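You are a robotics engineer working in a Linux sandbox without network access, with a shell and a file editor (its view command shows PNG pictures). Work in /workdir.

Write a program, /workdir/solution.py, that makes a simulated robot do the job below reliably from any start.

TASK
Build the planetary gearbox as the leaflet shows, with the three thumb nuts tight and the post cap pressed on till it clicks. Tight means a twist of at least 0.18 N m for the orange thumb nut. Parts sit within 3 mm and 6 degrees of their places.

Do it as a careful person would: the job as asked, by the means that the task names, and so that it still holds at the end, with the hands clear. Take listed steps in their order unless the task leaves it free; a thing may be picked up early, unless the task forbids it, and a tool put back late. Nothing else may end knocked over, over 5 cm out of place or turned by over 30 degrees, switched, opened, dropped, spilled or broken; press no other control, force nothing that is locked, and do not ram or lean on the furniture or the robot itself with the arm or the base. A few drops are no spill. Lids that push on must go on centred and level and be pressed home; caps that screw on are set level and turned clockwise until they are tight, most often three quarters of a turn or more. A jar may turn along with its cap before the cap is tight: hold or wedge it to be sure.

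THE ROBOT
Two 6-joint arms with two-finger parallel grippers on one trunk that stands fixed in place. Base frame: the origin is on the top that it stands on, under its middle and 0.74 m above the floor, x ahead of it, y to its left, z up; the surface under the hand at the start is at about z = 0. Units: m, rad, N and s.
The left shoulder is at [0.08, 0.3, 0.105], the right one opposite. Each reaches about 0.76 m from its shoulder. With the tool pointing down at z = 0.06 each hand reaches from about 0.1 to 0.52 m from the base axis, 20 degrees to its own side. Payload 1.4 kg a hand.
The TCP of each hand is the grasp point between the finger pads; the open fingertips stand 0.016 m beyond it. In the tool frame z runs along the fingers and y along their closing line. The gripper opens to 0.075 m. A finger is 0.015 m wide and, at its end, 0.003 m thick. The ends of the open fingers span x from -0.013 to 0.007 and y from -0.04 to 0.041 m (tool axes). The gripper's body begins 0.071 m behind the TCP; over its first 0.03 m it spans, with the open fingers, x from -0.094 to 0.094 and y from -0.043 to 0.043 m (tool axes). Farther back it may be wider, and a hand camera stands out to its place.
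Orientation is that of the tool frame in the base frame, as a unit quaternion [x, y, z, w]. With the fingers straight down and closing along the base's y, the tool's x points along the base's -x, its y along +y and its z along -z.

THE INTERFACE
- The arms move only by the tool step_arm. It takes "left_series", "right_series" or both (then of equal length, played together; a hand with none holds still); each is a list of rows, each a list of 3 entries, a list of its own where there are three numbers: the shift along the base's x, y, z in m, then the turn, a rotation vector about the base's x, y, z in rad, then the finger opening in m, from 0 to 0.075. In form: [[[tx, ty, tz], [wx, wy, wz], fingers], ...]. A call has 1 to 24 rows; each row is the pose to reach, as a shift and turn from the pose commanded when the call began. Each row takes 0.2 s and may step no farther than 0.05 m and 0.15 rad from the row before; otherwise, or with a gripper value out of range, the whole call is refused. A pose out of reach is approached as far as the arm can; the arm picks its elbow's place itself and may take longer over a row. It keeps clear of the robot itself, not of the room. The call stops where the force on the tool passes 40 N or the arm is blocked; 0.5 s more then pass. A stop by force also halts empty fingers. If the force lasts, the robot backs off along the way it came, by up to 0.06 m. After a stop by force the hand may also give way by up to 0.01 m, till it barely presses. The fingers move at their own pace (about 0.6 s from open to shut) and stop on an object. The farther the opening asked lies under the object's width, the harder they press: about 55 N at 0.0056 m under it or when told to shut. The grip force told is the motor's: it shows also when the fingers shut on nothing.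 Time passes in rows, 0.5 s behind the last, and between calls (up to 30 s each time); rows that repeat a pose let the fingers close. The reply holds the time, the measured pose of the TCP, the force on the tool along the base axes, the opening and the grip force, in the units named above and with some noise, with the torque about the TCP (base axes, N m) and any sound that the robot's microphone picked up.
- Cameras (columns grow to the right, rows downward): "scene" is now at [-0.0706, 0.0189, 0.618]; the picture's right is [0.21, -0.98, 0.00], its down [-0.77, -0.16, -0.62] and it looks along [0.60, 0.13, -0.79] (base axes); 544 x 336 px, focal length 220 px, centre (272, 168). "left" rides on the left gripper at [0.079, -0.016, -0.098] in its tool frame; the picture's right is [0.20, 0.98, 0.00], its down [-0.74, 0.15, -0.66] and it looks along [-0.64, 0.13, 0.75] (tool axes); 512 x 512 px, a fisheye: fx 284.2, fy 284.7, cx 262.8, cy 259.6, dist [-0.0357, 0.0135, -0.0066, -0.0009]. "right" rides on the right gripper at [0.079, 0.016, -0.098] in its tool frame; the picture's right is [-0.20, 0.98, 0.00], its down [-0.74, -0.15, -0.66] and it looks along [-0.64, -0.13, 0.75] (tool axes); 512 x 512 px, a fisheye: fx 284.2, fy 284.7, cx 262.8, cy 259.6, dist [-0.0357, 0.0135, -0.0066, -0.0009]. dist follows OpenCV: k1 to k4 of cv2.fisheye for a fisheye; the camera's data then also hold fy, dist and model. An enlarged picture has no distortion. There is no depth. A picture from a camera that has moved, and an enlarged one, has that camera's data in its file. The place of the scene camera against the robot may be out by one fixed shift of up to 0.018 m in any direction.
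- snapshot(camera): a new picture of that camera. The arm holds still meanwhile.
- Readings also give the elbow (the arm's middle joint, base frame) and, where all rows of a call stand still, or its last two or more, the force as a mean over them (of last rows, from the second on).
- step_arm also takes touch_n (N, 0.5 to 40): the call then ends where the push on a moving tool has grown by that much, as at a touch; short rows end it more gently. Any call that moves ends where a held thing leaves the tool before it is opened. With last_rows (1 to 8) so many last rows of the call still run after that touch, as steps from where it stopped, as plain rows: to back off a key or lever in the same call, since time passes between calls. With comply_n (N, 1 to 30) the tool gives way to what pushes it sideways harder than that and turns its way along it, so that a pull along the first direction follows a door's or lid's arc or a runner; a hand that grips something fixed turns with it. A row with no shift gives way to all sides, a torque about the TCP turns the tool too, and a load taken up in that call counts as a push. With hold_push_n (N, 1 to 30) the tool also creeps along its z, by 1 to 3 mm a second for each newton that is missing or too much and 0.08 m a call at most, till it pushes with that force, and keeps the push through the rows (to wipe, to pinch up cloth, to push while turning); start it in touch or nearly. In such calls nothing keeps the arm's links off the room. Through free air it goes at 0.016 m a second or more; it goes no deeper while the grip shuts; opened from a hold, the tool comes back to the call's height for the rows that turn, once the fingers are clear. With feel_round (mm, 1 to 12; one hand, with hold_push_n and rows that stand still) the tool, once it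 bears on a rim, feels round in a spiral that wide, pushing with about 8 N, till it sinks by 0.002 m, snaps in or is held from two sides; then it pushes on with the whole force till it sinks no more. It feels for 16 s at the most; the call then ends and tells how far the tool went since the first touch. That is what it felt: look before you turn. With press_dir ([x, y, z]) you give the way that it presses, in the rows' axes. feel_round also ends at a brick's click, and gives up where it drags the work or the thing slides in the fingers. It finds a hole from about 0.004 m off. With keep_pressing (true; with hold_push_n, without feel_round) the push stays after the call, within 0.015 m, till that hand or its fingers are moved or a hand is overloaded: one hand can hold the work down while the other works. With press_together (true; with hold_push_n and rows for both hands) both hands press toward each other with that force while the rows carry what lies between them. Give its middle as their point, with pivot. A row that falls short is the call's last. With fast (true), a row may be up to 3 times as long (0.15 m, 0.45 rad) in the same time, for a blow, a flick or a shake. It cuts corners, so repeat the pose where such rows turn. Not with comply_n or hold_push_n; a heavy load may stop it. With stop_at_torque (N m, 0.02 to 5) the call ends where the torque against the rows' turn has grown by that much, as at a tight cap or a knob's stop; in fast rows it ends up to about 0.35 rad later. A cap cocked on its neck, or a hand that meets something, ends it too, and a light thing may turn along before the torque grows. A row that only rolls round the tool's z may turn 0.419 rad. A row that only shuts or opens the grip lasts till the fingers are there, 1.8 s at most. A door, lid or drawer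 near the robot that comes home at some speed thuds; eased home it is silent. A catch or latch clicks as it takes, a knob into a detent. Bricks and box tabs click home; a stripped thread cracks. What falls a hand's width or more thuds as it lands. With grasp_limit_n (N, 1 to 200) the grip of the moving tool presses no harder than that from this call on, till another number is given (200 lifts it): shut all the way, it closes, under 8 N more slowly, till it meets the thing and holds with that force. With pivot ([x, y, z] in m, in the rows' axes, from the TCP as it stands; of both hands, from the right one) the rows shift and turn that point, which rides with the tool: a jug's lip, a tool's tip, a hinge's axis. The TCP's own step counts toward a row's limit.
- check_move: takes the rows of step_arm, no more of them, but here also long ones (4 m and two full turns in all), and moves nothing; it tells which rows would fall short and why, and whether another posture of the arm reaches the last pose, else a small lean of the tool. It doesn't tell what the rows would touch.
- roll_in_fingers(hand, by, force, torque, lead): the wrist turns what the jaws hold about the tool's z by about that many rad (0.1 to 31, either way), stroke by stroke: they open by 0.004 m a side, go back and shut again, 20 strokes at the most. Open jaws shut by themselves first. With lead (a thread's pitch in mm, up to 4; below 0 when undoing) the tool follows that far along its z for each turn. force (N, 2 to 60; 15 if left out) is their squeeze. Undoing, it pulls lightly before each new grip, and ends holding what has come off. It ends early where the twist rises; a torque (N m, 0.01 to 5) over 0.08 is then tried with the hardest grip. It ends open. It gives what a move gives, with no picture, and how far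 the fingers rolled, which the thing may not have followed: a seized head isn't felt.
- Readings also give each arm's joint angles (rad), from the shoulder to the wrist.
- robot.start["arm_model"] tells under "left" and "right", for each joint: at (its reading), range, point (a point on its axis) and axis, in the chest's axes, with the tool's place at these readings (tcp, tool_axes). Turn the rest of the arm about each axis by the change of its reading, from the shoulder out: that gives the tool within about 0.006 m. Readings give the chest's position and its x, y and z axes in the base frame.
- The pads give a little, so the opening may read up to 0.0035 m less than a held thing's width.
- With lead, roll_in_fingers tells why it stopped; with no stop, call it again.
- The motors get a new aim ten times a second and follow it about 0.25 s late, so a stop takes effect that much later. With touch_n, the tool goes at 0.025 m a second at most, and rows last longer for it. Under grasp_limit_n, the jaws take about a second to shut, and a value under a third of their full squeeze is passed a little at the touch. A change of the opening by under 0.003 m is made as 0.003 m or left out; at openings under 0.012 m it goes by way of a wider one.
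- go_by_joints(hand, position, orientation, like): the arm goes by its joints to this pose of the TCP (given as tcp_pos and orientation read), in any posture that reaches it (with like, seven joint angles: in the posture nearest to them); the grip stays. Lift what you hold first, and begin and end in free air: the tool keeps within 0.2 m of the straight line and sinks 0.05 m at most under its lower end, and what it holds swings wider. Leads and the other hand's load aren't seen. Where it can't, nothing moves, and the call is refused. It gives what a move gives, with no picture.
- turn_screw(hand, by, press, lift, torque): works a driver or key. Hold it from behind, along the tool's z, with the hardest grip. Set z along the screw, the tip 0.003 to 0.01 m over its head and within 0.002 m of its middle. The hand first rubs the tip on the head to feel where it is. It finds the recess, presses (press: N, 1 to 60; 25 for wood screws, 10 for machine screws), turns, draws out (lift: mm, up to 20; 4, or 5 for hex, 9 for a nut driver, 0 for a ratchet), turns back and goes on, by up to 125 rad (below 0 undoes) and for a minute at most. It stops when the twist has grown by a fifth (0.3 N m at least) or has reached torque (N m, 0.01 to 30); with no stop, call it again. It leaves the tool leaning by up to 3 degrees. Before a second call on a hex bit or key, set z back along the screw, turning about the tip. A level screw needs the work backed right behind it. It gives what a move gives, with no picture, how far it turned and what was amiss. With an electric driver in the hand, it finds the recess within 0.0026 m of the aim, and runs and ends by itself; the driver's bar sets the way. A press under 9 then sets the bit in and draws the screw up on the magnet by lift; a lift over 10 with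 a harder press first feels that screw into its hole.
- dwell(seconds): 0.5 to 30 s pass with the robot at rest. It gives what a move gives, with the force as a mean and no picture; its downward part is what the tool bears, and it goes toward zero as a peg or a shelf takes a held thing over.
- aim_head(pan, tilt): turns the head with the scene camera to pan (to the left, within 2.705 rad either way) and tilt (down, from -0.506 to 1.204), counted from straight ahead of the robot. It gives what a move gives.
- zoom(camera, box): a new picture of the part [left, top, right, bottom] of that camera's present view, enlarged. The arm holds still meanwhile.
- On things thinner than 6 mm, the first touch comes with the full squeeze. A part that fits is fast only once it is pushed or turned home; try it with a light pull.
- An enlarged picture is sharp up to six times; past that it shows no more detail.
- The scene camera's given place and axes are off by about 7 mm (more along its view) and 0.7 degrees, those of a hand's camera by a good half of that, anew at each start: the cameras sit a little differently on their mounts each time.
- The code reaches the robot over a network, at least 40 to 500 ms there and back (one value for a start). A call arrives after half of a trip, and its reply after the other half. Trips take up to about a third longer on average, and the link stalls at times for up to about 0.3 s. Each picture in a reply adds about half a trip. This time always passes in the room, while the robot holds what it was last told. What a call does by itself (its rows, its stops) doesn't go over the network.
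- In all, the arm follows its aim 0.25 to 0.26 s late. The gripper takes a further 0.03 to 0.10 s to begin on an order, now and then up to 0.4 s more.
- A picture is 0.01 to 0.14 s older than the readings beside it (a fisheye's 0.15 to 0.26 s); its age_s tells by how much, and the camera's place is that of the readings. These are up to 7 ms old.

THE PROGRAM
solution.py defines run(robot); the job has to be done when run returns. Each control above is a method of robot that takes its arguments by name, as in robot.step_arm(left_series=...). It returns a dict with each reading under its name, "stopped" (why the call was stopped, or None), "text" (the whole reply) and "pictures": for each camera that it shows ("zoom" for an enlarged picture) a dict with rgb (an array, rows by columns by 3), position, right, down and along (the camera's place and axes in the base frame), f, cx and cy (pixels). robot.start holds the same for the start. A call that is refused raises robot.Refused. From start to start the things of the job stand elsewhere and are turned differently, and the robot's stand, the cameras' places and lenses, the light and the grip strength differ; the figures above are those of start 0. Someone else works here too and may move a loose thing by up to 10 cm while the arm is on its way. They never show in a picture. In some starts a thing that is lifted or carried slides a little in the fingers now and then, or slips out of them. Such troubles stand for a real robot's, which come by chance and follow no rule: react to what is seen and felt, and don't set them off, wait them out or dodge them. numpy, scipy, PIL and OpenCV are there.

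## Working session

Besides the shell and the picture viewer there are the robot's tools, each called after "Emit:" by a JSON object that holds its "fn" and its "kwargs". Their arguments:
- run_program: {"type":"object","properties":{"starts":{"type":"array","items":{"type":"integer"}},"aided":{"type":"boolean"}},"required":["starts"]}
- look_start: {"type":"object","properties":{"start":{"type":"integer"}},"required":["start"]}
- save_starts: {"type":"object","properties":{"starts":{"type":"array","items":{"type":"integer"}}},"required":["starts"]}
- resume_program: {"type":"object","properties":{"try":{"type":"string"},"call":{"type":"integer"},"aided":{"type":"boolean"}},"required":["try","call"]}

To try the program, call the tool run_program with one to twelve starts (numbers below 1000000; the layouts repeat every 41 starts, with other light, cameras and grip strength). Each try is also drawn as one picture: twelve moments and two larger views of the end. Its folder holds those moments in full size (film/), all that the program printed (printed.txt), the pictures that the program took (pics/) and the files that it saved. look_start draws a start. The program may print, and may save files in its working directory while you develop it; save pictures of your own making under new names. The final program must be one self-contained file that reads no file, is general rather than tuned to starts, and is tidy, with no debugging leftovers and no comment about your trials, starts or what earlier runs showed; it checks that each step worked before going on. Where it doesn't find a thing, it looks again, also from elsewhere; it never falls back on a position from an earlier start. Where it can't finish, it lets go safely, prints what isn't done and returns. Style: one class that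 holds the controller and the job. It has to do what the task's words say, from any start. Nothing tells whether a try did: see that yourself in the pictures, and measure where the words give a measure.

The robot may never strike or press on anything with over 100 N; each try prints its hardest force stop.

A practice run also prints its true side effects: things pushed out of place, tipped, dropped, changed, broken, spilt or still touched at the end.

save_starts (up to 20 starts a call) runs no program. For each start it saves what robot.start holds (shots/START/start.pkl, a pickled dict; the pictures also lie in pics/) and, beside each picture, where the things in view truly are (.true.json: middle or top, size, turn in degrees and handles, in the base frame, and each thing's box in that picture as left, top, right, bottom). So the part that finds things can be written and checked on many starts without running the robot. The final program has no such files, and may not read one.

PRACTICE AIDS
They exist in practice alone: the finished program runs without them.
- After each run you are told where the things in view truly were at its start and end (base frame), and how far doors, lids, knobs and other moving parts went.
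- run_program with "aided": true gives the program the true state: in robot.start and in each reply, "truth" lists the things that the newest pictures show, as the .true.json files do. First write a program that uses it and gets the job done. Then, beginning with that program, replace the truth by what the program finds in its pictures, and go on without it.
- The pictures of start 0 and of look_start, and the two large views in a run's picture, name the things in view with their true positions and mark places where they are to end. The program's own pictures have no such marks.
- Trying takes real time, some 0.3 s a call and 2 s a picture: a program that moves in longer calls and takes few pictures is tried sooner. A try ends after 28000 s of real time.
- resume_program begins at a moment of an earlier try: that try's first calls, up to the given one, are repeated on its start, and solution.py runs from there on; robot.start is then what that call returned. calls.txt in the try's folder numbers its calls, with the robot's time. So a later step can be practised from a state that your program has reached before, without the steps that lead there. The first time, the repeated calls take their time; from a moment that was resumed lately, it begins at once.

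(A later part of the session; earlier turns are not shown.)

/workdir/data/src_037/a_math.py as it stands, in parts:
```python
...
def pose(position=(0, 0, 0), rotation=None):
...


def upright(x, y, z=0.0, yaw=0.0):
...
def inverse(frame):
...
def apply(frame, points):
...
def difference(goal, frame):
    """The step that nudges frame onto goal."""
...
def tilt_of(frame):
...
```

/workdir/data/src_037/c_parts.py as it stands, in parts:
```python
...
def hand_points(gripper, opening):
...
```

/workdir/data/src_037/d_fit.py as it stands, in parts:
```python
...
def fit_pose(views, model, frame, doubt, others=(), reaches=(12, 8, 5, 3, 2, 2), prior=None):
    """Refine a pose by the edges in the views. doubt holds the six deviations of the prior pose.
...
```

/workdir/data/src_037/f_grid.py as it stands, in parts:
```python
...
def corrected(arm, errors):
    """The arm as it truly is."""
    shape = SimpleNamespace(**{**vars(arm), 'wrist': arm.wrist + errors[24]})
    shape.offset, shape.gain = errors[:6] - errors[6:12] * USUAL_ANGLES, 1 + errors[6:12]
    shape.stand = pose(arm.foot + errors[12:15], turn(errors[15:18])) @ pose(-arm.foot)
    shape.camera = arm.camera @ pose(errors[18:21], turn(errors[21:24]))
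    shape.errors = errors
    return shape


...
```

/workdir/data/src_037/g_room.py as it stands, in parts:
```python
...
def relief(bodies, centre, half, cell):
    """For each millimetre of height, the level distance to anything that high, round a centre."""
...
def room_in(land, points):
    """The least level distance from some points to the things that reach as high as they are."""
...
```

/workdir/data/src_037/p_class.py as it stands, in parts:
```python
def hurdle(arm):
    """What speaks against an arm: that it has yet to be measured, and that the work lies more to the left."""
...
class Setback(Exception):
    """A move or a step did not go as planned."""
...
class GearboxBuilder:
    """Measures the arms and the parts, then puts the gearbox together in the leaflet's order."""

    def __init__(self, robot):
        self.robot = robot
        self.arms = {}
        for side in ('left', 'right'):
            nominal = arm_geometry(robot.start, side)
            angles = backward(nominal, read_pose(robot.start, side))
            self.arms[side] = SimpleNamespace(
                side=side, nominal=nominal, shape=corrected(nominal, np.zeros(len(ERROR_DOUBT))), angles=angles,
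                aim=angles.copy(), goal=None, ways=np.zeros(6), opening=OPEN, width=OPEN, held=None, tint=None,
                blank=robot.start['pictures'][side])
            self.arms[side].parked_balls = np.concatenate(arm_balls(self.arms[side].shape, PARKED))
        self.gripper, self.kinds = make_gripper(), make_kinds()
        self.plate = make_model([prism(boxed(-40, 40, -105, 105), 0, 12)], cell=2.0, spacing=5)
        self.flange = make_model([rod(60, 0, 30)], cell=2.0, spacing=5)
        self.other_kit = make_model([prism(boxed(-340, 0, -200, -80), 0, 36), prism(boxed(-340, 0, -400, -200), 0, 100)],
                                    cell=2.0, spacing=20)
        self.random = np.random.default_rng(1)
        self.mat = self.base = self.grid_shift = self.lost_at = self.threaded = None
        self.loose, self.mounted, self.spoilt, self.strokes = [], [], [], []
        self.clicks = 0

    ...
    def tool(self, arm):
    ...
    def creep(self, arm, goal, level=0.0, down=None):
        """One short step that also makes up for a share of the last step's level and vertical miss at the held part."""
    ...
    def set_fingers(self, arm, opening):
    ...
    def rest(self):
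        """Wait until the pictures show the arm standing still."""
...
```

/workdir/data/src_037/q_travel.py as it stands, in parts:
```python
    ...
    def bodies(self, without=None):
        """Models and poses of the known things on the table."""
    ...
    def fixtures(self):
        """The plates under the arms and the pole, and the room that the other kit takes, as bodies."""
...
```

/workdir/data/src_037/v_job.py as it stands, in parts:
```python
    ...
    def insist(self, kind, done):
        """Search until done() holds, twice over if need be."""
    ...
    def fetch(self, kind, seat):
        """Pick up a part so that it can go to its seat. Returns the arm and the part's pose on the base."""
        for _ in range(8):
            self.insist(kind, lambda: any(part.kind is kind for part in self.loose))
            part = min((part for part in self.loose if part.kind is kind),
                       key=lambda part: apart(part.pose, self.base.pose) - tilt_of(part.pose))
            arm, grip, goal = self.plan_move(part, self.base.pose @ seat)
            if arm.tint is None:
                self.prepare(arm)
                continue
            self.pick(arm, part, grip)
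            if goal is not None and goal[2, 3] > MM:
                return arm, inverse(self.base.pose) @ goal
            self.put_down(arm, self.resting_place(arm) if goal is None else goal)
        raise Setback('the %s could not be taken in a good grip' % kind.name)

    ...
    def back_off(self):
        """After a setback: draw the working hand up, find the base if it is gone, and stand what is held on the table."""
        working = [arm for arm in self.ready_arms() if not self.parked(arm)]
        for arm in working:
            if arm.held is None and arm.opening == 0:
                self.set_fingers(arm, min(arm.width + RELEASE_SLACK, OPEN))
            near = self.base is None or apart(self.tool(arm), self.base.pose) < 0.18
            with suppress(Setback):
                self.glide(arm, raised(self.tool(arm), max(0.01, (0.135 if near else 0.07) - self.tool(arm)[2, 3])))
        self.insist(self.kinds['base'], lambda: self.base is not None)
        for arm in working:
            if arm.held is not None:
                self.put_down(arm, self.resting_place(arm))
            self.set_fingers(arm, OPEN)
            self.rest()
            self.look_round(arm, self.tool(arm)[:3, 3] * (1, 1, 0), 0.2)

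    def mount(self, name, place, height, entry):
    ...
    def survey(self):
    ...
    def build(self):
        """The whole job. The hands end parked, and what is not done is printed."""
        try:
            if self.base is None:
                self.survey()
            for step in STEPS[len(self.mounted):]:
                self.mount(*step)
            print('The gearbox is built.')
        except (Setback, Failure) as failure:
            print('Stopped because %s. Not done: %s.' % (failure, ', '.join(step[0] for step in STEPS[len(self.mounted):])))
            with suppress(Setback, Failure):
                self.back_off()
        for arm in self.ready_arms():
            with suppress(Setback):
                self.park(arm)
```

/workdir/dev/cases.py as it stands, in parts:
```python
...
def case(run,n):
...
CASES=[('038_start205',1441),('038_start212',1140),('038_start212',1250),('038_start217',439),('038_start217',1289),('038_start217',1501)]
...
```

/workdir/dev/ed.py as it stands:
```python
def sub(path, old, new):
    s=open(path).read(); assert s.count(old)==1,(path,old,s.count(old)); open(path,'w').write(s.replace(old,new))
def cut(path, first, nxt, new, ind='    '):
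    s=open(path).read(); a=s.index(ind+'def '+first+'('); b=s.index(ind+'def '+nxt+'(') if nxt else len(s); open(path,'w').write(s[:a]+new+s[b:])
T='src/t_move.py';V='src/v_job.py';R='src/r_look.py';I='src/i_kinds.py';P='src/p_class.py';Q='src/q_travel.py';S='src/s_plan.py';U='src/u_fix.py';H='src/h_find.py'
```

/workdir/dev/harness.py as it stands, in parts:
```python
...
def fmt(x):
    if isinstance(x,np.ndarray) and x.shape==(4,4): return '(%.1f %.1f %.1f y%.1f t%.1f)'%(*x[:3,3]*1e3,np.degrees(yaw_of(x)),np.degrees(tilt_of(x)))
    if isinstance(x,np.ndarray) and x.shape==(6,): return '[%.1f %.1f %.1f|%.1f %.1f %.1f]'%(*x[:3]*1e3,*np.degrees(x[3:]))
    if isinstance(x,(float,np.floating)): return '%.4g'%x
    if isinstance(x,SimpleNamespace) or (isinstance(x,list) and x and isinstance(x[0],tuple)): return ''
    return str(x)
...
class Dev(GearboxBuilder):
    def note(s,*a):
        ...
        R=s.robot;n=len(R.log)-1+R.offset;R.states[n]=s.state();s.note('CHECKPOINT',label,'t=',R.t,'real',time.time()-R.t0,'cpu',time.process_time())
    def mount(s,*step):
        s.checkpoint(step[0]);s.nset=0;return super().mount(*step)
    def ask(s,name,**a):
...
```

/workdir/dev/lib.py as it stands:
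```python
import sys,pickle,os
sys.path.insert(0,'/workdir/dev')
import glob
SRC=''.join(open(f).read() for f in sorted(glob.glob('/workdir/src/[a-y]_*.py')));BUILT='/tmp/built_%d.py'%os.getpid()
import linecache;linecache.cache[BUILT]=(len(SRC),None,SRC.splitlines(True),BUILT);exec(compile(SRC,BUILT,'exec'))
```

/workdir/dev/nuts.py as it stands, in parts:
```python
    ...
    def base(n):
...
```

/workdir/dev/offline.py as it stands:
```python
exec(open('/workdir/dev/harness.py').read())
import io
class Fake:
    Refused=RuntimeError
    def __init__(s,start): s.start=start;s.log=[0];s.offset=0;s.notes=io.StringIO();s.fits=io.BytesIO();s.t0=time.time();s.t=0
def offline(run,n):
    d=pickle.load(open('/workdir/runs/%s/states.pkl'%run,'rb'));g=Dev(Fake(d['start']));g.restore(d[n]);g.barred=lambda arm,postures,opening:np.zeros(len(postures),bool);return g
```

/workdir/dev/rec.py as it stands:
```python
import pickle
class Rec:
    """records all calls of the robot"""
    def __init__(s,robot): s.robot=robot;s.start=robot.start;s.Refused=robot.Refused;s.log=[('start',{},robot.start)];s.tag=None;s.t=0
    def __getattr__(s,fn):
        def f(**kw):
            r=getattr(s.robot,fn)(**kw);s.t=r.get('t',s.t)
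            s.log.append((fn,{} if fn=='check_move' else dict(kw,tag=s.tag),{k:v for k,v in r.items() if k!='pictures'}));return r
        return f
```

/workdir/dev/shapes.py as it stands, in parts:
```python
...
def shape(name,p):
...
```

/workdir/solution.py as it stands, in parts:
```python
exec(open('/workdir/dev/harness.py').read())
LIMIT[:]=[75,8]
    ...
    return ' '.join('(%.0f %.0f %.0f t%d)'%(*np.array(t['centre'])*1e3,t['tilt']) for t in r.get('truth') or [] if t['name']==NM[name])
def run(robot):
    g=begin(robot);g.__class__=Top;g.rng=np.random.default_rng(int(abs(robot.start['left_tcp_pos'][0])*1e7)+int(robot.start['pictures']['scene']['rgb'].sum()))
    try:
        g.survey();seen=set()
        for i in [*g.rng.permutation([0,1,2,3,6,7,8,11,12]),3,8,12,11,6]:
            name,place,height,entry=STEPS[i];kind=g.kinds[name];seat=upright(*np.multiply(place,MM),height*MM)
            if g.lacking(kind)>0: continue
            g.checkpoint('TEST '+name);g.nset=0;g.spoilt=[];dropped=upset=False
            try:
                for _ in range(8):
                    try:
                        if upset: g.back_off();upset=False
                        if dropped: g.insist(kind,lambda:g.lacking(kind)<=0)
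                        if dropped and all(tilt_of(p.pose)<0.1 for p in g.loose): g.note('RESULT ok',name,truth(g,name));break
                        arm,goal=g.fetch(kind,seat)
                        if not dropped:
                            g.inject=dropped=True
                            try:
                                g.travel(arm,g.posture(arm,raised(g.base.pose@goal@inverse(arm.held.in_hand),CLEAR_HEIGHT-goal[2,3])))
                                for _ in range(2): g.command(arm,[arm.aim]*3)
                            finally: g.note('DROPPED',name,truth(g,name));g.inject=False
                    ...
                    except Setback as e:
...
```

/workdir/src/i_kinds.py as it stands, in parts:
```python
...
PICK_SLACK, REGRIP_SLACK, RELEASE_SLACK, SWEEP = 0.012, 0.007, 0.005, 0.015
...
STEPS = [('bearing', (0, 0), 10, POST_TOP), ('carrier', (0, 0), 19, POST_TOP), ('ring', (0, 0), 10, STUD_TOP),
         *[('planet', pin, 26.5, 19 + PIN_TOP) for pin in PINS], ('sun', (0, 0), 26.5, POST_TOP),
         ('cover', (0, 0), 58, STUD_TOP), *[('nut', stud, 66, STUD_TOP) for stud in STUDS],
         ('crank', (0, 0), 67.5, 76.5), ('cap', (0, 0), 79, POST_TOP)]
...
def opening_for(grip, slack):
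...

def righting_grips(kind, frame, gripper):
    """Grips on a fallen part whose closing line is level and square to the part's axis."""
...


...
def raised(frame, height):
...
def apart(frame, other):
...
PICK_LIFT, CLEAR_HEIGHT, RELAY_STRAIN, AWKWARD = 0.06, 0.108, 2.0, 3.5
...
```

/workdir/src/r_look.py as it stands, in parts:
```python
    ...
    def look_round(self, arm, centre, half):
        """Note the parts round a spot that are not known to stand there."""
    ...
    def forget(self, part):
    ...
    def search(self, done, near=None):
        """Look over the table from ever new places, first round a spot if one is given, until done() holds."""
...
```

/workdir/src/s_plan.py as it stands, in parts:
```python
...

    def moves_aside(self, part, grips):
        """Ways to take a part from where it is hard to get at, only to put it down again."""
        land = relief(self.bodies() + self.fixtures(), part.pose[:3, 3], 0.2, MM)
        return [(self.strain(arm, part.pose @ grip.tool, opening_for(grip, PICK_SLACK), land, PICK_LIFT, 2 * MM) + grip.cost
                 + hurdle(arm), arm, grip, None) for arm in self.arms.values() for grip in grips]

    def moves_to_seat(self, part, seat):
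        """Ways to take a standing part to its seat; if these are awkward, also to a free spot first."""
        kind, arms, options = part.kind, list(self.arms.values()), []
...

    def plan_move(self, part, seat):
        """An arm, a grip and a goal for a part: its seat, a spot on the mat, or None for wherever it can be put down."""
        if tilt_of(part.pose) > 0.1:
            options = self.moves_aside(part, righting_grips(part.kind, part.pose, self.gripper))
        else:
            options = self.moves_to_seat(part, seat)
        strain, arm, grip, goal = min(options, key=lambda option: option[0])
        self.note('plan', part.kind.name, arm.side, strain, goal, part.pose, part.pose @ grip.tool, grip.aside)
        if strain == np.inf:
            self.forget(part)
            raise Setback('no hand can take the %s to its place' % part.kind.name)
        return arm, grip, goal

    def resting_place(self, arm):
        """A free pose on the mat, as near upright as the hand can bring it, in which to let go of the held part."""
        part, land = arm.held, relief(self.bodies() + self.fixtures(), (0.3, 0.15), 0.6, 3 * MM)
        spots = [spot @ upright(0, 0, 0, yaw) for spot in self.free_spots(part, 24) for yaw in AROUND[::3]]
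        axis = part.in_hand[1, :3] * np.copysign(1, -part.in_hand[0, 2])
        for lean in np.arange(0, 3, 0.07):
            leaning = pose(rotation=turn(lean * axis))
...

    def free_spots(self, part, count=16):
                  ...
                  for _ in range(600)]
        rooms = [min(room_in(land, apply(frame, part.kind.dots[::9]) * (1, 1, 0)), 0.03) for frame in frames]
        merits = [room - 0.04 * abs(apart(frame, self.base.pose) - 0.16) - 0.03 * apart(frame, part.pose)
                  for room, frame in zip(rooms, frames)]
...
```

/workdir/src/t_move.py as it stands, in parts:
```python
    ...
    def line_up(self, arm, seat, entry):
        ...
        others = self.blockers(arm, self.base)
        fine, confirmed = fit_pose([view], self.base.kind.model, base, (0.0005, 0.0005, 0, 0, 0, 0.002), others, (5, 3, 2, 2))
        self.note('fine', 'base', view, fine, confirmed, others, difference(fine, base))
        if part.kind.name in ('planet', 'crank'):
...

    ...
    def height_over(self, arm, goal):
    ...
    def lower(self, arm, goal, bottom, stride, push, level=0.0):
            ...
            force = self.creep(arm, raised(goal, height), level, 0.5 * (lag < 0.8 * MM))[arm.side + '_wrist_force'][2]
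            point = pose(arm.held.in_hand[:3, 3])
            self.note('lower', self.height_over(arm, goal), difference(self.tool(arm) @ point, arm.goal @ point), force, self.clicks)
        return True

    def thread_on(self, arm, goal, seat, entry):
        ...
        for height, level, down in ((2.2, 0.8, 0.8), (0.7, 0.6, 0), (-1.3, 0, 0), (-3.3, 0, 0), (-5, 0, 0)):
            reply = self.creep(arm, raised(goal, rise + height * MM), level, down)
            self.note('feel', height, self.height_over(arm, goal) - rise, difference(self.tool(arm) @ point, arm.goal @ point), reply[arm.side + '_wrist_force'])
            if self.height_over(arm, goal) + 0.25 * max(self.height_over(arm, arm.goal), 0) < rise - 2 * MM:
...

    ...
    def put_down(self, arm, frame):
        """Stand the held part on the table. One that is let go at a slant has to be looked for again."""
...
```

```bash
cd /workdir; cp -r src data/src_038; cat > /tmp/e.py <<'E'
exec(open('dev/ed.py').read())
cut(S,'moves_aside','moves_to_seat','''    def moves_aside(self, part, grips):
        """Ways to take a part from where it is hard to get at, only to put it down again."""
        land, others = (relief(self.bodies(without) + self.fixtures(), part.pose[:3, 3], 0.2, MM) for without in (None, part))
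        grips = [grip for grip in grips if room_in(others, apply(part.pose, swept_points(part.kind, grip, self.gripper))) > 0]
        return [(self.strain(arm, part.pose @ grip.tool, opening_for(grip, PICK_SLACK), land, PICK_LIFT, 2 * MM) + grip.cost
                 + hurdle(arm), arm, grip, None) for arm in self.arms.values() for grip in grips]

''')
cut(S,'plan_move','resting_place','''    def plan_move(self, part, seat):
        """The part to move, an arm, a grip and a goal: the seat, a spot on the mat, or None for wherever there is room.

        Where the given part is hemmed in, the one to move is its neighbour."""
        for mover in sorted(self.loose, key=lambda other: apart(other.pose, part.pose)):
            if apart(mover.pose, part.pose) > mover.kind.radius + part.kind.radius + 0.05:
                continue
            if tilt_of(mover.pose) > 0.1:
                options = self.moves_aside(mover, righting_grips(mover.kind, mover.pose, self.gripper))
            else:
                options = self.moves_to_seat(part, seat) if mover is part else self.moves_aside(mover, mover.kind.grips)
            strain, arm, grip, goal = min(options, key=lambda option: option[0], default=(np.inf, None, None, None))
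            if strain < np.inf:
                self.note('plan', mover.kind.name, arm.side, strain, goal, mover.pose, mover.pose @ grip.tool, grip.aside)
                return mover, arm, grip, goal
        self.forget(part)
        raise Setback('no hand can take the %s to its place' % part.kind.name)

''')
sub(S,"* (1, 1, 0)), 0.03) for frame in frames]","* (1, 1, 0)), 0.04) for frame in frames]")
sub(V,"arm, grip, goal = self.plan_move(","part, arm, grip, goal = self.plan_move(")
sub(I,'''def righting_grips(''','''def swept_points(kind, grip, gripper):
    """Points, in the part's frame, that the fingers pass as they shut, and those of the part if it is swept along."""
    fingers = [hand_points(gripper, grip.width + share * abs(grip.aside)) for share in (0, 1)]
    part = [apply(inverse(grip.tool), kind.dots) + (0, grip.aside, 0)] if grip.aside else []
    return apply(grip.tool, np.concatenate(fingers + part))


def righting_grips(''')
E
python /tmp/e.py
cat > /tmp/c3.py <<'E'
exec(open('/workdir/dev/cases.py').read().split("if __name__")[0])
for run,n in CASES:
    g,part=case(run,n);t=time.time()
    try:
        m,arm,grip,goal=g.plan_move(part,g.base.pose@upright(0,0,0.03));print(run,n,part.kind.name,'->',m.kind.name,arm.side,fmt(m.pose),time.time()-t)
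    except Setback as e: print(run,n,e)
E
python /tmp/c3.py
```

```text
038_start205 1441 sun -> planet left (289.9 35.5 0.0 y-33.2 t0.0) 0.5841779708862305
038_start212 1140 no hand can take the planet to its place
038_start212 1250 nut -> crank left (193.6 -103.1 -0.0 y150.8 t0.0) 0.4476659297943115
038_start217 439 sun -> nut left (182.5 50.1 -0.0 y14.7 t0.0) 0.41877269744873047
038_start217 1289 cap -> bearing left (298.2 387.5 0.0 y0.2 t0.0) 0.30388903617858887
038_start217 1501 nut -> nut left (181.8 -34.4 -0.0 y-2.7 t0.0) 0.4853341579437256
```

```bash
cd /workdir; cat > /tmp/e.py <<'E'
exec(open('dev/ed.py').read())
sub(T,"""            point = pose(arm.held.in_hand[:3, 3])
            self.note('lower', self.height_over(arm, goal), difference(self.tool(arm) @ point, arm.goal @ point), force, self.clicks)
""","""            self.note('lower', self.height_over(arm, goal), difference(self.tool(arm) @ pose(arm.held.in_hand[:3, 3]), arm.goal @ pose(arm.held.in_hand[:3, 3])), force, self.clicks)
""")
sub(T,"""            reply = self.creep(arm, raised(goal, rise + height * MM), level, down)
""","""            self.creep(arm, raised(goal, rise + height * MM), level, down)
""")
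sub(T,", arm.goal @ point), reply[arm.side + '_wrist_force'])",", arm.goal @ point))")
sub(V,"""            if self.base is None:
                self.survey()
            for step in STEPS[len(self.mounted):]:
""","""            self.survey()
            for step in STEPS:
""")
sub(V,"""        self.insist(self.kinds['base'], lambda: self.base is not None)
        for arm in working:
            if arm.held is not None:
                self.put_down(arm, self.resting_place(arm))
            self.set_fingers(arm, OPEN)
            self.rest()
            self.look_round(arm, self.tool(arm)[:3, 3] * (1, 1, 0), 0.2)
""","""        self.search(lambda: self.base is not None, self.lost_at)
        for arm in working:
            if arm.held is not None:
                self.put_down(arm, self.resting_place(arm))
            self.set_fingers(arm, OPEN)
            self.rest()
            self.look_round(arm, self.tool(arm)[:3, 3] * (1, 1, 0), 0.2)
        self.insist(self.kinds['base'], lambda: self.base is not None)
""")
sub(S,"abs(apart(frame, self.base.pose) - 0.16)","abs(apart(frame, (self.base or part).pose) - 0.16)")
sub('dev/harness.py',"""    def mount(s,*step):
""","""    def survey(s):
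        s.skip=len(s.mounted)
        if s.base is None: super().survey()
    def mount(s,*step):
        if getattr(s,'skip',0): s.skip-=1;return
""")
E
python /tmp/e.py
cat > dev/build.py <<'E'
"""Makes the one-file program from src/."""
import ast,glob,re,sys,collections
HEAD='''"""Builds the planetary gearbox as its leaflet shows.

The grid of the cutting mat serves to measure how each arm and its camera truly stand. The parts are found by their
colours and measured by fitting models of them to the hand cameras' pictures. Each part is then lined up with its pin
in one picture, lowered under a limited push and looked at on its seat before the next one is fetched.
"""

'''
src=''.join(open(f).read() for f in sorted(glob.glob('/workdir/src/[a-y]_*.py')))
src=''.join(l for l in src.splitlines(True) if not l.lstrip().startswith('self.note('))
src=HEAD+src.rstrip()+'\n\n\ndef run(robot):\n    GearboxBuilder(robot).build()\n'
src=re.sub(r'\n{2,}(# -{64} )',r'\n\n\n\1',src);src=re.sub(r'\n{4,}','\n\n\n',src)
assert 'note(' not in src
tree=ast.parse(src)
loads=collections.Counter(n.id for n in ast.walk(tree) if isinstance(n,ast.Name) and isinstance(n.ctx,ast.Load))
attrs=collections.Counter(n.attr for n in ast.walk(tree) if isinstance(n,ast.Attribute) and isinstance(n.ctx,ast.Load))
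for n in tree.body:
    names=[n.name] if isinstance(n,(ast.FunctionDef,ast.ClassDef)) else [a.asname or a.name for a in n.names] if isinstance(n,(ast.Import,ast.ImportFrom)) else [m.id for m in ast.walk(n) if isinstance(m,ast.Name) and isinstance(m.ctx,ast.Store)]
    for k in names:
        if not loads[k] and k!='run': print('unused global',k)
for f in ast.walk(tree):
    if isinstance(f,ast.ClassDef):
        for m in f.body:
            if isinstance(m,ast.FunctionDef) and not attrs[m.name] and m.name!='__init__': print('unused method',m.name)
    if isinstance(f,ast.FunctionDef):
        st={n.id for n in ast.walk(f) if isinstance(n,ast.Name) and isinstance(n.ctx,ast.Store)}|{a.arg for a in f.args.args}
        ld={n.id for n in ast.walk(f) if isinstance(n,ast.Name) and isinstance(n.ctx,ast.Load)}
        for k in st-ld-{'_','self'}: print('unused local',f.name,k)
    if isinstance(f,ast.Call) and getattr(f.func,'id','')=='SimpleNamespace':
        for k in f.keywords:
            if k.arg and not attrs[k.arg]: print('unused field',k.arg)
    if isinstance(f,ast.Attribute) and isinstance(f.ctx,ast.Store) and not attrs[f.attr]: print('unused attribute',f.attr)
print(len(src.splitlines()),'lines; longest',max(map(len,src.splitlines())),'; over 120:',sum(len(l)>120 for l in src.splitlines()))
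open(sys.argv[1] if len(sys.argv)>1 else '/workdir/solution.py','w').write(src)
E
python dev/build.py /tmp/final.py
```

```text
unused local line_up confirmed
unused attribute errors
2078 lines; longest 133 ; over 120: 41
```

```bash
cd /workdir; cat > /tmp/e.py <<'E'
exec(open('dev/ed.py').read())
sub(T,"fine, confirmed = fit_pose([view], self.base.kind.model","fine, _ = fit_pose([view], self.base.kind.model")
sub(T,"self.note('fine', 'base', view, fine, confirmed,","self.note('fine', 'base', view, fine, _,")
sub('src/f_grid.py',"    shape.errors = errors\n","")
E
python /tmp/e.py; python dev/build.py /tmp/final.py; cp dev/stub_full.py solution.py; cp -r src data/src_039
```

```text
2077 lines; longest 133 ; over 120: 40
```

Emit:
{"fn": "run_program", "kwargs": {"starts": [248,250,254,255,256,257,259,266], "aided": true}}

```text
start 248: the program ran to its end; ended at 2004 s after 2121 calls; force stops 0; side effects: none; picture: runs/039_start248/film.png
truly, at the start (base frame, m): gearbox base middle [0.229, 0.104, 0.045], turned -87.0 degrees; sealed bearing middle [0.356, -0.032, 0.005], turned 60.0 degrees; ring gear middle [0.346, 0.319, 0.024], turned -9.0 degrees; planet gear middle [0.396, 0.053, 0.014], turned -134.0 degrees; planet gear middle [0.175, 0.254, 0.014], turned -164.0 degrees; planet gear middle [0.087, 0.175, 0.014], turned -148.0 degrees; sun gear middle [0.258, -0.26, 0.025], turned 169.0 degrees; three-armed cover middle [0.353, -0.136, 0.004], turned -85.0 degrees; hand crank middle [0.109, -0.02, 0.018], turned 92.0 degrees; orange thumb nut middle [0.41, -0.002, 0.008], turned -12.0 degrees; orange thumb nut middle [0.063, -0.104, 0.008], turned 129.0 degrees; orange thumb nut middle [0.195, -0.093, 0.008], turned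 54.0 degrees; post cap middle [0.292, -0.033, 0.008], turned -87.0 degrees; driver module middle [0.345, -0.333, 0.019], turned -90.0 degrees; radio module middle [0.395, -0.398, 0.024], turned -90.0 degrees; driver module middle [0.295, -0.333, 0.019], turned -90.0 degrees
truly, at the end (base frame, m): gearbox base middle [0.223, 0.105, 0.045], turned -86.0 degrees; sealed bearing middle [0.214, 0.104, 0.015], turned 19.0 degrees; planet carrier middle [0.207, 0.104, 0.035], turned -86.0 degrees; ring gear middle [0.222, 0.105, 0.034], turned -86.0 degrees; planet gear middle [0.227, 0.132, 0.041], turned 3.0 degrees; planet gear middle [0.231, 0.08, 0.041], turned 125.0 degrees; planet gear middle [0.184, 0.103, 0.041], turned -86.0 degrees; sun gear middle [0.214, 0.104, 0.052], turned -177.0 degrees; three-armed cover middle [0.231, 0.105, 0.062], turned -86.0 degrees; hand crank middle [0.215, 0.09, 0.086], turned -88.0 degrees; orange thumb nut middle [0.18, 0.156, 0.074], turned -148.0 degrees; orange thumb nut middle [0.187, 0.049, 0.074], turned 100.0 degrees; orange thumb nut middle [0.276, 0.109, 0.074], turned 98.0 degrees; post cap middle [0.214, 0.105, 0.087], turned -173.0 degrees; driver module middle [0.345, -0.333, 0.019], turned -90.0 degrees; driver module middle [0.295, -0.333, 0.019], turned -90.0 degrees
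the sun is not where it was
the sun is not where it was
there is no free way for the left arm
The gearbox is built.

start 250: the program ran to its end; ended at 2198 s after 1594 calls; force stops 0; side effects: none; picture: runs/039_start250/film.png
truly, at the start (base frame, m): gearbox base middle [0.334, 0.249, 0.045], turned -92.0 degrees; sealed bearing middle [0.428, 0.403, 0.005], turned 50.0 degrees; planet carrier middle [0.467, 0.257, 0.016], turned -2.0 degrees; ring gear middle [0.463, 0.536, 0.024], turned -4.0 degrees; planet gear middle [0.181, 0.208, 0.014], turned -179.0 degrees; planet gear middle [0.184, 0.527, 0.014], turned 26.0 degrees; sun gear middle [0.324, -0.073, 0.025], turned 74.0 degrees; three-armed cover middle [0.469, 0.079, 0.004], turned -110.0 degrees; hand crank middle [0.231, 0.099, 0.018], turned -71.0 degrees; orange thumb nut middle [0.528, 0.19, 0.008], turned 138.0 degrees; orange thumb nut middle [0.205, 0.327, 0.008], turned -84.0 degrees; orange thumb nut middle [0.236, 0.022, 0.008], turned 155.0 degrees; post cap middle [0.377, 0.437, 0.008], turned -62.0 degrees; fan cover middle [0.46, -0.368, 0.034], turned -90.0 degrees; terminal plug middle [0.395, -0.198, 0.019], turned -90.0 degrees; yellow fuse middle [0.445, -0.198, 0.017], turned -90.0 degrees
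truly, at the end (base frame, m): gearbox base middle [0.334, 0.249, 0.045], turned -91.0 degrees; sealed bearing middle [0.325, 0.249, 0.015], turned 3.0 degrees; planet carrier middle [0.317, 0.249, 0.035], turned -90.0 degrees; ring gear middle [0.321, 0.256, 0.034], turned 29.0 degrees; planet gear middle [0.295, 0.249, 0.041], turned 179.0 degrees; planet gear middle [0.339, 0.223, 0.041], turned 147.0 degrees; planet gear middle [0.34, 0.275, 0.041], turned -2.0 degrees; sun gear middle [0.325, 0.249, 0.052], turned -180.0 degrees; three-armed cover middle [0.317, 0.235, 0.062], turned 149.0 degrees; hand crank middle [0.325, 0.235, 0.086], turned -90.0 degrees; orange thumb nut middle [0.295, 0.303, 0.074], turned 119.0 degrees; orange thumb nut middle [0.387, 0.247, 0.074], turned -166.0 degrees; orange thumb nut middle [0.292, 0.196, 0.074], turned -172.0 degrees; post cap middle [0.325, 0.249, 0.087], turned -108.0 degrees; fan cover middle [0.46, -0.368, 0.034], turned -90.0 degrees; controller base middle [0.31, -0.368, 0.025], turned -90.0 degrees
the cover does not go onto its pin
The gearbox is built.

start 254: the program ran to its end; ended at 2295 s after 2191 calls; force stops 0; side effects: none; picture: runs/039_start254/film.png
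truly, at the start (base frame, m): gearbox base middle [0.399, 0.025, 0.045], turned 125.0 degrees; sealed bearing middle [0.227, 0.358, 0.005], turned -52.0 degrees; planet carrier middle [0.317, 0.189, 0.016], turned 34.0 degrees; ring gear middle [0.468, 0.355, 0.024], turned 8.0 degrees; planet gear middle [0.438, 0.171, 0.014], turned -89.0 degrees; planet gear middle [0.202, 0.198, 0.014], turned 174.0 degrees; sun gear middle [0.13, 0.085, 0.025], turned -70.0 degrees; three-armed cover middle [0.423, -0.231, 0.004], turned 96.0 degrees; hand crank middle [0.215, 0.025, 0.018], turned -33.0 degrees; orange thumb nut middle [0.112, -0.057, 0.008], turned -148.0 degrees; orange thumb nut middle [0.242, -0.279, 0.008], turned -41.0 degrees; orange thumb nut middle [0.214, -0.213, 0.008], turned 8.0 degrees; post cap middle [0.325, 0.288, 0.008], turned 119.0 degrees; driver module middle [0.395, -0.333, 0.019], turned -90.0 degrees; driver module middle [0.445, -0.333, 0.019], turned -90.0 degrees; driver module middle [0.345, -0.333, 0.019], turned -90.0 degrees
truly, at the end (base frame, m): gearbox base middle [0.398, 0.026, 0.045], turned 127.0 degrees; planet carrier middle [0.407, 0.025, 0.035], turned 8.0 degrees; ring gear middle [0.405, 0.039, 0.034], turned 7.0 degrees; planet gear middle [0.43, 0.051, 0.041], turned -84.0 degrees; planet gear middle [0.41, 0.002, 0.041], turned -25.0 degrees; planet gear middle [0.378, 0.043, 0.041], turned -116.0 degrees; sun gear middle [0.406, 0.032, 0.052], turned -50.0 degrees; three-armed cover middle [0.394, 0.022, 0.062], turned 127.0 degrees; hand crank middle [0.396, 0.042, 0.086], turned 130.0 degrees; orange thumb nut middle [0.356, -0.006, 0.074], turned -116.0 degrees; orange thumb nut middle [0.398, 0.093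, 0.074], turned -69.0 degrees; orange thumb nut middle [0.463, 0.007, 0.074], turned 45.0 degrees; post cap middle [0.405, 0.032, 0.087], turned 96.0 degrees; driver module middle [0.345, -0.333, 0.019], turned -90.0 degrees; driver module middle [0.395, -0.333, 0.019], turned -90.0 degrees; driver module middle [0.295, -0.333, 0.019], turned -90.0 degrees
The gearbox is built.

start 255: the program ran to its end; ended at 2141 s after 1547 calls; force stops 0; side effects: none; picture: runs/039_start255/film.png
truly, at the start (base frame, m): gearbox base middle [0.372, 0.03, 0.045], turned -87.0 degrees; sealed bearing middle [0.481, 0.017, 0.005], turned 92.0 degrees; planet carrier middle [0.155, -0.035, 0.016], turned 155.0 degrees; ring gear middle [0.435, 0.235, 0.024], turned 36.0 degrees; planet gear middle [0.215, 0.267, 0.014], turned -152.0 degrees; planet gear middle [0.165, 0.166, 0.014], turned -111.0 degrees; planet gear middle [0.367, 0.366, 0.014], turned -107.0 degrees; sun gear middle [0.203, 0.085, 0.025], turned -150.0 degrees; three-armed cover middle [0.335, -0.282, 0.004], turned 90.0 degrees; hand crank middle [0.451, -0.157, 0.018], turned -17.0 degrees; orange thumb nut middle [0.127, -0.193, 0.008], turned -12.0 degrees; orange thumb nut middle [0.241, -0.165, 0.008], turned -124.0 degrees; orange thumb nut middle [0.26, -0.01, 0.008], turned 177.0 degrees; post cap middle [0.367, -0.158, 0.008], turned -44.0 degrees; driver module middle [0.395, -0.383, 0.019], turned -90.0 degrees; driver module middle [0.445, -0.383, 0.019], turned -90.0 degrees
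truly, at the end (base frame, m): gearbox base middle [0.372, 0.029, 0.045], turned -86.0 degrees; ring gear middle [0.358, 0.034, 0.034], turned 34.0 degrees; planet gear middle [0.38, 0.002, 0.041], turned 125.0 degrees; planet gear middle [0.333, 0.026, 0.041], turned -144.0 degrees; planet gear middle [0.376, 0.054, 0.041], turned 5.0 degrees; sun gear middle [0.363, 0.028, 0.052], turned -87.0 degrees; three-armed cover middle [0.356, 0.014, 0.062], turned 154.0 degrees; hand crank middle [0.364, 0.013, 0.086], turned -87.0 degrees; orange thumb nut middle [0.336, -0.028, 0.074], turned -14.0 degrees; orange thumb nut middle [0.328, 0.079, 0.074], turned -111.0 degrees; orange thumb nut middle [0.425, 0.032, 0.074], turned 169.0 degrees; post cap middle [0.363, 0.028, 0.087], turned -24.0 degrees; driver module middle [0.345, -0.383, 0.019], turned -90.0 degrees; driver module middle [0.395, -0.383, 0.019], turned -90.0 degrees
The gearbox is built.

start 256: the program ran to its end; ended at 2101 s after 1608 calls; force stops 0; side effects: none; picture: runs/039_start256/film.png
truly, at the start (base frame, m): gearbox base middle [0.369, 0.276, 0.045], turned -84.0 degrees; planet carrier middle [0.228, 0.309, 0.016], turned 37.0 degrees; ring gear middle [0.433, 0.524, 0.024], turned -119.0 degrees; planet gear middle [0.496, 0.326, 0.014], turned -53.0 degrees; planet gear middle [0.303, 0.585, 0.014], turned 159.0 degrees; planet gear middle [0.119, 0.481, 0.014], turned 97.0 degrees; sun gear middle [0.321, -0.004, 0.025], turned 41.0 degrees; three-armed cover middle [0.454, 0.107, 0.004], turned 17.0 degrees; hand crank middle [0.285, 0.081, 0.018], turned 119.0 degrees; orange thumb nut middle [0.508, 0.264, 0.008], turned 25.0 degrees; orange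 thumb nut middle [0.468, 0.001, 0.008], turned 15.0 degrees; orange thumb nut middle [0.209, 0.222, 0.008], turned -147.0 degrees; post cap middle [0.301, 0.406, 0.008], turned 49.0 degrees; fan cover middle [0.46, -0.368, 0.034], turned -90.0 degrees; terminal plug middle [0.395, -0.198, 0.019], turned -90.0 degrees; yellow fuse middle [0.445, -0.198, 0.017], turned -90.0 degrees
truly, at the end (base frame, m): gearbox base middle [0.374, 0.272, 0.045], turned -82.0 degrees; sealed bearing middle [0.365, 0.271, 0.015], turned -120.0 degrees; planet carrier middle [0.37, 0.265, 0.035], turned 39.0 degrees; ring gear middle [0.362, 0.264, 0.034], turned 158.0 degrees; planet gear middle [0.335, 0.266, 0.041], turned -53.0 degrees; planet gear middle [0.384, 0.247, 0.041], turned -172.0 degrees; planet gear middle [0.376, 0.299, 0.041], turned 97.0 degrees; sun gear middle [0.365, 0.27, 0.052], turned 100.0 degrees; three-armed cover middle [0.381, 0.272, 0.062], turned -83.0 degrees; hand crank middle [0.368, 0.256, 0.086], turned -81.0 degrees; orange thumb nut middle [0.426, 0.279, 0.074], turned -25.0 degrees; orange thumb nut middle [0.341, 0.213, 0.074], turned 20.0 degrees; orange thumb nut middle [0.327, 0.32, 0.074], turned -168.0 degrees; post cap middle [0.365, 0.27, 0.087], turned 11.0 degrees; fan cover middle [0.46, -0.368, 0.034], turned -90.0 degrees; controller base middle [0.31, -0.368, 0.025], turned -90.0 degrees
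the crank does not go onto its pin
The gearbox is built.

start 257: the program ran to its end; ended at 1711 s after 1425 calls; force stops 0; side effects: none; picture: runs/039_start257/film.png
truly, at the start (base frame, m): gearbox base middle [0.432, 0.36, 0.045], turned 176.0 degrees; sealed bearing middle [0.228, 0.209, 0.005], turned -158.0 degrees; planet carrier middle [0.232, 0.489, 0.016], turned 86.0 degrees; ring gear middle [0.538, 0.572, 0.024], turned 164.0 degrees; planet gear middle [0.344, 0.211, 0.014], turned -78.0 degrees; planet gear middle [0.108, 0.5, 0.014], turned 129.0 degrees; planet gear middle [0.314, 0.482, 0.014], turned -58.0 degrees; sun gear middle [0.372, -0.081, 0.025], turned -3.0 degrees; three-armed cover middle [0.428, 0.086, 0.004], turned -83.0 degrees; hand crank middle [0.272, 0.086, 0.018], turned -72.0 degrees; orange thumb nut middle [0.126, 0.15, 0.008], turned -117.0 degrees; orange thumb nut middle [0.205, 0.151, 0.008], turned 119.0 degrees; orange thumb nut middle [0.439, 0.193, 0.008], turned 93.0 degrees; post cap middle [0.249, 0.349, 0.008], turned -80.0 degrees; fan cover middle [0.46, -0.368, 0.034], turned -90.0 degrees; terminal plug middle [0.395, -0.198, 0.019], turned -90.0 degrees
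truly, at the end (base frame, m): gearbox base middle [0.431, 0.361, 0.045], turned 176.0 degrees; sealed bearing middle [0.432, 0.37, 0.015], turned -162.0 degrees; planet carrier middle [0.438, 0.365, 0.035], turned 57.0 degrees; ring gear middle [0.432, 0.362, 0.034], turned 176.0 degrees; planet gear middle [0.406, 0.356, 0.041], turned -64.0 degrees; planet gear middle [0.457, 0.353, 0.041], turned 86.0 degrees; planet gear middle [0.434, 0.399, 0.041], turned -33.0 degrees; sun gear middle [0.432, 0.37, 0.052], turned 87.0 degrees; three-armed cover middle [0.446, 0.376, 0.062], turned -64.0 degrees; hand crank middle [0.418, 0.371, 0.086], turned 177.0 degrees; orange thumb nut middle [0.381, 0.404, 0.074], turned 14.0 degrees; orange thumb nut middle [0.488, 0.397, 0.074], turned 54.0 degrees; orange thumb nut middle [0.428, 0.308, 0.074], turned 89.0 degrees; post cap middle [0.432, 0.37, 0.087], turned -114.0 degrees; fan cover middle [0.46, -0.368, 0.034], turned -90.0 degrees; controller base middle [0.31, -0.368, 0.025], turned -90.0 degrees
The gearbox is built.

start 259: the program ran to its end; ended at 2205 s after 1562 calls; force stops 0; side effects: none; picture: runs/039_start259/film.png
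truly, at the start (base frame, m): gearbox base middle [0.33, 0.089, 0.045], turned -92.0 degrees; sealed bearing middle [0.478, -0.025, 0.005], turned 177.0 degrees; planet carrier middle [0.157, 0.204, 0.016], turned -51.0 degrees; ring gear middle [0.438, 0.357, 0.024], turned 3.0 degrees; planet gear middle [0.184, 0.358, 0.014], turned 32.0 degrees; planet gear middle [0.485, 0.243, 0.014], turned -143.0 degrees; planet gear middle [0.324, 0.415, 0.014], turned -7.0 degrees; sun gear middle [0.242, -0.032, 0.025], turned 134.0 degrees; three-armed cover middle [0.366, -0.072, 0.004], turned -14.0 degrees; hand crank middle [0.272, -0.225, 0.018], turned 118.0 degrees; orange thumb nut middle [0.465, 0.069, 0.008], turned -59.0 degrees; orange thumb nut middle [0.18, -0.007, 0.008], turned -112.0 degrees; orange thumb nut middle [0.096, -0.016, 0.008], turned 88.0 degrees; post cap middle [0.237, 0.198, 0.008], turned 119.0 degrees; driver module middle [0.395, -0.333, 0.019], turned -90.0 degrees; driver module middle [0.445, -0.333, 0.019], turned -90.0 degrees
truly, at the end (base frame, m): gearbox base middle [0.331, 0.089, 0.045], turned -92.0 degrees; sealed bearing middle [0.322, 0.089, 0.015], turned 128.0 degrees; planet carrier middle [0.315, 0.09, 0.035], turned -94.0 degrees; ring gear middle [0.319, 0.096, 0.034], turned 28.0 degrees; planet gear middle [0.336, 0.063, 0.041], turned -61.0 degrees; planet gear middle [0.292, 0.091, 0.041], turned -60.0 degrees; planet gear middle [0.339, 0.115, 0.041], turned -121.0 degrees; sun gear middle [0.322, 0.089, 0.052], turned 176.0 degrees; three-armed cover middle [0.315, 0.103, 0.062], turned 29.0 degrees; hand crank middle [0.322, 0.075, 0.086], turned -94.0 degrees; orange thumb nut middle [0.384, 0.087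, 0.074], turned -95.0 degrees; orange thumb nut middle [0.293, 0.144, 0.074], turned -72.0 degrees; orange thumb nut middle [0.289, 0.037, 0.074], turned 2.0 degrees; post cap middle [0.322, 0.089, 0.087], turned 88.0 degrees; driver module middle [0.345, -0.333, 0.019], turned -90.0 degrees; driver module middle [0.395, -0.333, 0.019], turned -90.0 degrees
The gearbox is built.

start 266: the program ran to its end; ended at 1695 s after 1904 calls; force stops 0; side effects: none; picture: runs/039_start266/film.png
truly, at the start (base frame, m): gearbox base middle [0.369, 0.256, 0.045], turned -83.0 degrees; sealed bearing middle [0.205, 0.152, 0.005], turned 154.0 degrees; planet carrier middle [0.471, 0.425, 0.016], turned -3.0 degrees; ring gear middle [0.446, 0.554, 0.024], turned -16.0 degrees; planet gear middle [0.257, 0.585, 0.014], turned 157.0 degrees; planet gear middle [0.079, 0.446, 0.014], turned 14.0 degrees; planet gear middle [0.502, 0.331, 0.014], turned 30.0 degrees; sun gear middle [0.104, 0.115, 0.025], turned 49.0 degrees; three-armed cover middle [0.352, 0.077, 0.004], turned 171.0 degrees; hand crank middle [0.401, -0.067, 0.018], turned -10.0 degrees; orange thumb nut middle [0.318, -0.028, 0.008], turned -148.0 degrees; orange thumb nut middle [0.251, 0.318, 0.008], turned -118.0 degrees; orange thumb nut middle [0.074, 0.057, 0.008], turned 132.0 degrees; post cap middle [0.405, 0.403, 0.008], turned -15.0 degrees; fan cover middle [0.46, -0.368, 0.034], turned -90.0 degrees; terminal plug middle [0.395, -0.198, 0.019], turned -90.0 degrees
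truly, at the end (base frame, m): gearbox base middle [0.37, 0.255, 0.045], turned -83.0 degrees; sealed bearing middle [0.361, 0.254, 0.015], turned 146.0 degrees; planet carrier middle [0.354, 0.253, 0.035], turned -84.0 degrees; ring gear middle [0.369, 0.256, 0.034], turned -83.0 degrees; planet gear middle [0.373, 0.282, 0.041], turned -84.0 degrees; planet gear middle [0.379, 0.23, 0.041], turned -52.0 degrees; planet gear middle [0.331, 0.251, 0.041], turned 37.0 degrees; sun gear middle [0.361, 0.254, 0.052], turned -174.0 degrees; three-armed cover middle [0.376, 0.256, 0.062], turned -83.0 degrees; hand crank middle [0.363, 0.24, 0.086], turned -84.0 degrees; orange thumb nut middle [0.323, 0.304, 0.074], turned -151.0 degrees; orange thumb nut middle [0.422, 0.262, 0.074], turned 161.0 degrees; orange thumb nut middle [0.337, 0.197, 0.074], turned -179.0 degrees; post cap middle [0.361, 0.254, 0.087], turned -39.0 degrees
there is no free way for the left arm
there is no free way for the left arm
there is no free way for the left arm
The gearbox is built.
```

```bash
cd /workdir; cat dev/show.sh dev/nuts.py; dev/show.sh 039 'SETBACK|jam|END|mem'; python dev/nuts.py 039
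```

```text
#!/bin/bash
# usage: show.sh RUN pattern
for R in $(ls -d /workdir/runs/$1 /workdir/runs/$1_* 2>/dev/null); do echo "== $(basename $R)"; grep -E "$2" $R/notes.txt | cut -c1-${3:-140}; done
import glob,sys,pickle,numpy as np
for d in sorted(glob.glob('/workdir/runs/%s*'%sys.argv[1])):
    L=pickle.load(open(d+'/log.pkl','rb'));cur=[];print('==',d[14:])
    def base(n):
        for i in range(n,0,-1):
            b=[t for t in L[i][2].get('truth') or [] if t['name']=='gearbox base']
            if b: return b[0]
    first=None
    for l in open(d+'/notes.txt'):
        w=l.split()
        if w[1]=='turn' and w[2]!='back': cur.append((int(w[0]),*map(float,w[2:5])))
        if w[1]=='stroke': st=l.strip()
        if w[1]=='CHECKPOINT' and cur:
            a=np.array(cur);b0,b1=base(cur[0][0]),base(int(w[0]))
            print('  n%d'%cur[-1][0],st[:40],'wound %.1f'%(a[-1,1]+a[-1,2]),'free %.2f'%np.median(a[:7,3]),'last',' '.join('%.2f'%x for x in a[-9:,3]),'base d%.0f y%.0f'%(1e3*np.hypot(*np.subtract(b1['centre'],b0['centre'])[:2]),(b1['yaw']-b0['yaw']+180)%360-180));cur=[]
== 039_start248
752 SETBACK the sun is not where it was
810 SETBACK the sun is not where it was
892 jam -0.001668
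1643 SETBACK there is no free way for the left arm
2121 CHECKPOINT END t= 2004 real 3736 cpu 81.13
2121 mem MB 265.4
== 039_start250
735 jam -0.001622
758 jam -0.00315
771 jam -0.0003092
784 jam -0.0005818
802 jam -0.002001
815 jam 0.0001276
816 SETBACK the cover does not go onto its pin
1594 CHECKPOINT END t= 2198 real 4026 cpu 64.62
1594 mem MB 249.5
== 039_start254
159 jam -0.002358
172 jam -0.001843
185 jam -0.00246
270 jam -0.0004207
2191 CHECKPOINT END t= 2295 real 4203 cpu 89.09
2191 mem MB 254.1
== 039_start255
779 jam -0.0009125
1516 jam -0.002073
1547 CHECKPOINT END t= 2141 real 3891 cpu 66.55
1547 mem MB 244.3
== 039_start256
676 jam -0.0001099
689 jam -0.0002806
707 jam -0.0003988
725 jam -0.0004527
738 jam -0.00029
1410 jam -0.0006154
1423 jam -0.0005227
1436 jam 5.166e-06
1449 jam -0.0003906
1462 jam -0.0001786
1475 jam -0.0004058
1476 SETBACK the crank does not go onto its pin
1608 CHECKPOINT END t= 2101 real 3883 cpu 114.9
1608 mem MB 246.5
== 039_start257
1425 CHECKPOINT END t= 1711 real 3364 cpu 68.06
1425 mem MB 252.9
== 039_start259
639 jam -0.002475
695 jam -0.001341
1460 jam 0.0001241
1562 CHECKPOINT END t= 2204 real 4122 cpu 84.51
1562 mem MB 258.1
== 039_start266
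1262 SETBACK there is no free way for the left arm
1398 SETBACK there is no free way for the left arm
1534 SETBACK there is no free way for the left arm
1904 CHECKPOINT END t= 1695 real 3342 cpu 72.53
1904 mem MB 256.7
== 039_start248
  n1174 1068 stroke left 7.679 3.491 0.225 wound 38.1 free 0.03 last 0.02 0.04 0.00 0.08 0.16 0.22 0.26 0.38 0.45 base d0 y-1
  n1414 1297 stroke left 7.505 3.316 0.225 wound 38.4 free 0.04 last 0.05 0.04 0.06 0.06 0.05 0.23 0.32 0.38 0.46 base d5 y3
  n1933 1820 stroke left 7.33 3.142 0.225 wound 38.3 free 0.06 last 0.07 0.04 0.14 0.21 0.26 0.32 0.37 0.22 0.35 base d3 y-1
== 039_start250
  n1122 1015 stroke left 8.029 4.014 0.225 wound 38.3 free 0.04 last 0.02 0.06 0.05 0.02 0.00 0.12 0.28 0.33 0.39 base d0 y0
  n1303 1192 stroke left 8.378 4.189 0.225 wound 38.4 free 0.04 last 0.11 0.17 0.19 0.21 0.15 0.28 0.32 0.39 0.48 base d0 y1
  n1486 1381 stroke left 7.854 3.665 0.225 wound 38.6 free 0.06 last 0.05 0.04 0.06 0.02 0.07 0.06 0.13 0.44 0.53 base d0 y0
== 039_start254
  n1489 1363 stroke right 9.076 5.061 0 wound 38.0 free 0.04 last 0.06 0.00 0.04 0.05 0.04 0.21 0.29 0.36 0.41 base d1 y0
  n1801 1636 stroke left 6.807 4.538 0.675 wound 38.7 free 0.07 last 0.06 0.07 0.07 0.09 0.23 0.32 0.24 0.42 0.50 base d1 y0
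  n2036 1912 stroke left 7.679 3.84 0 wound 38.5 free 0.06 last 0.04 0.07 0.05 0.05 0.05 0.17 0.24 0.34 0.36 base d1 y1
== 039_start255
  n1008 860 stroke left 6.807 4.363 0.225 wound 38.4 free 0.03 last 0.04 0.08 0.05 0.06 0.05 0.09 0.32 0.38 0.46 base d2 y-1
  n1204 1086 stroke left 7.679 3.665 0.225 wound 38.2 free 0.06 last 0.06 0.06 0.08 0.15 0.18 0.25 0.32 0.33 0.47 base d1 y1
  n1438 1322 stroke right 9.076 5.061 0 wound 38.2 free 0.03 last 0.00 0.03 0.06 0.14 0.17 0.26 0.32 0.42 0.48 base d0 y0
== 039_start256
  n935 820 stroke left 8.203 4.189 0.225 wound 38.3 free 0.04 last 0.03 0.06 0.08 0.03 0.06 0.11 0.26 0.37 0.42 base d1 y-1
  n1208 1099 stroke left 8.378 4.363 0.225 wound 38.2 free 0.05 last 0.02 0.07 0.05 0.06 0.04 0.04 0.12 0.40 0.45 base d1 y-1
  n1366 1255 stroke left 8.029 3.84 0.225 wound 38.1 free 0.05 last 0.06 0.05 0.07 0.04 0.14 0.26 0.28 0.35 0.44 base d6 y4
== 039_start257
  n712 599 stroke left 8.378 4.189 0.225 wound 38.3 free 0.05 last 0.08 0.08 0.14 0.22 0.27 0.26 0.26 0.34 0.40 base d0 y0
  n952 812 stroke left 7.854 5.236 0.225 wound 41.0 free 0.04 last 0.09 0.08 0.08 0.02 0.05 0.08 0.13 0.38 0.42 base d0 y1
  n1293 1185 stroke left 8.552 4.538 0.225 wound 38.3 free 0.05 last 0.05 0.05 0.06 0.02 0.10 0.06 0.30 0.40 0.47 base d1 y0
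== 039_start259
  n826 717 stroke left 7.679 3.665 0.225 wound 38.0 free 0.04 last 0.07 0.04 0.03 0.04 0.06 0.23 0.28 0.35 0.40 base d0 y0
  n1062 955 stroke left 7.679 3.665 0.225 wound 38.2 free 0.05 last 0.04 0.05 0.08 0.19 0.19 0.24 0.25 0.33 0.43 base d1 y0
  n1372 1262 stroke left 7.505 3.316 0.225 wound 38.3 free 0.04 last 0.02 0.07 0.14 0.14 0.22 0.26 0.30 0.40 0.45 base d1 y1
== 039_start266
  n957 837 stroke left 8.203 4.189 0.225 wound 38.4 free 0.03 last 0.03 0.06 0.06 0.04 0.10 0.24 0.32 0.37 0.45 base d0 y0
  n1122 1009 stroke left 8.378 4.189 0.225 wound 38.2 free 0.05 last 0.06 0.03 0.07 0.01 0.06 0.08 0.11 0.37 0.48 base d0 y0
  n1805 1695 stroke left 8.029 3.84 0.225 wound 38.2 free 0.03 last 0.04 0.05 0.07 0.16 0.23 0.30 0.31 0.27 0.37 base d1 y0
```

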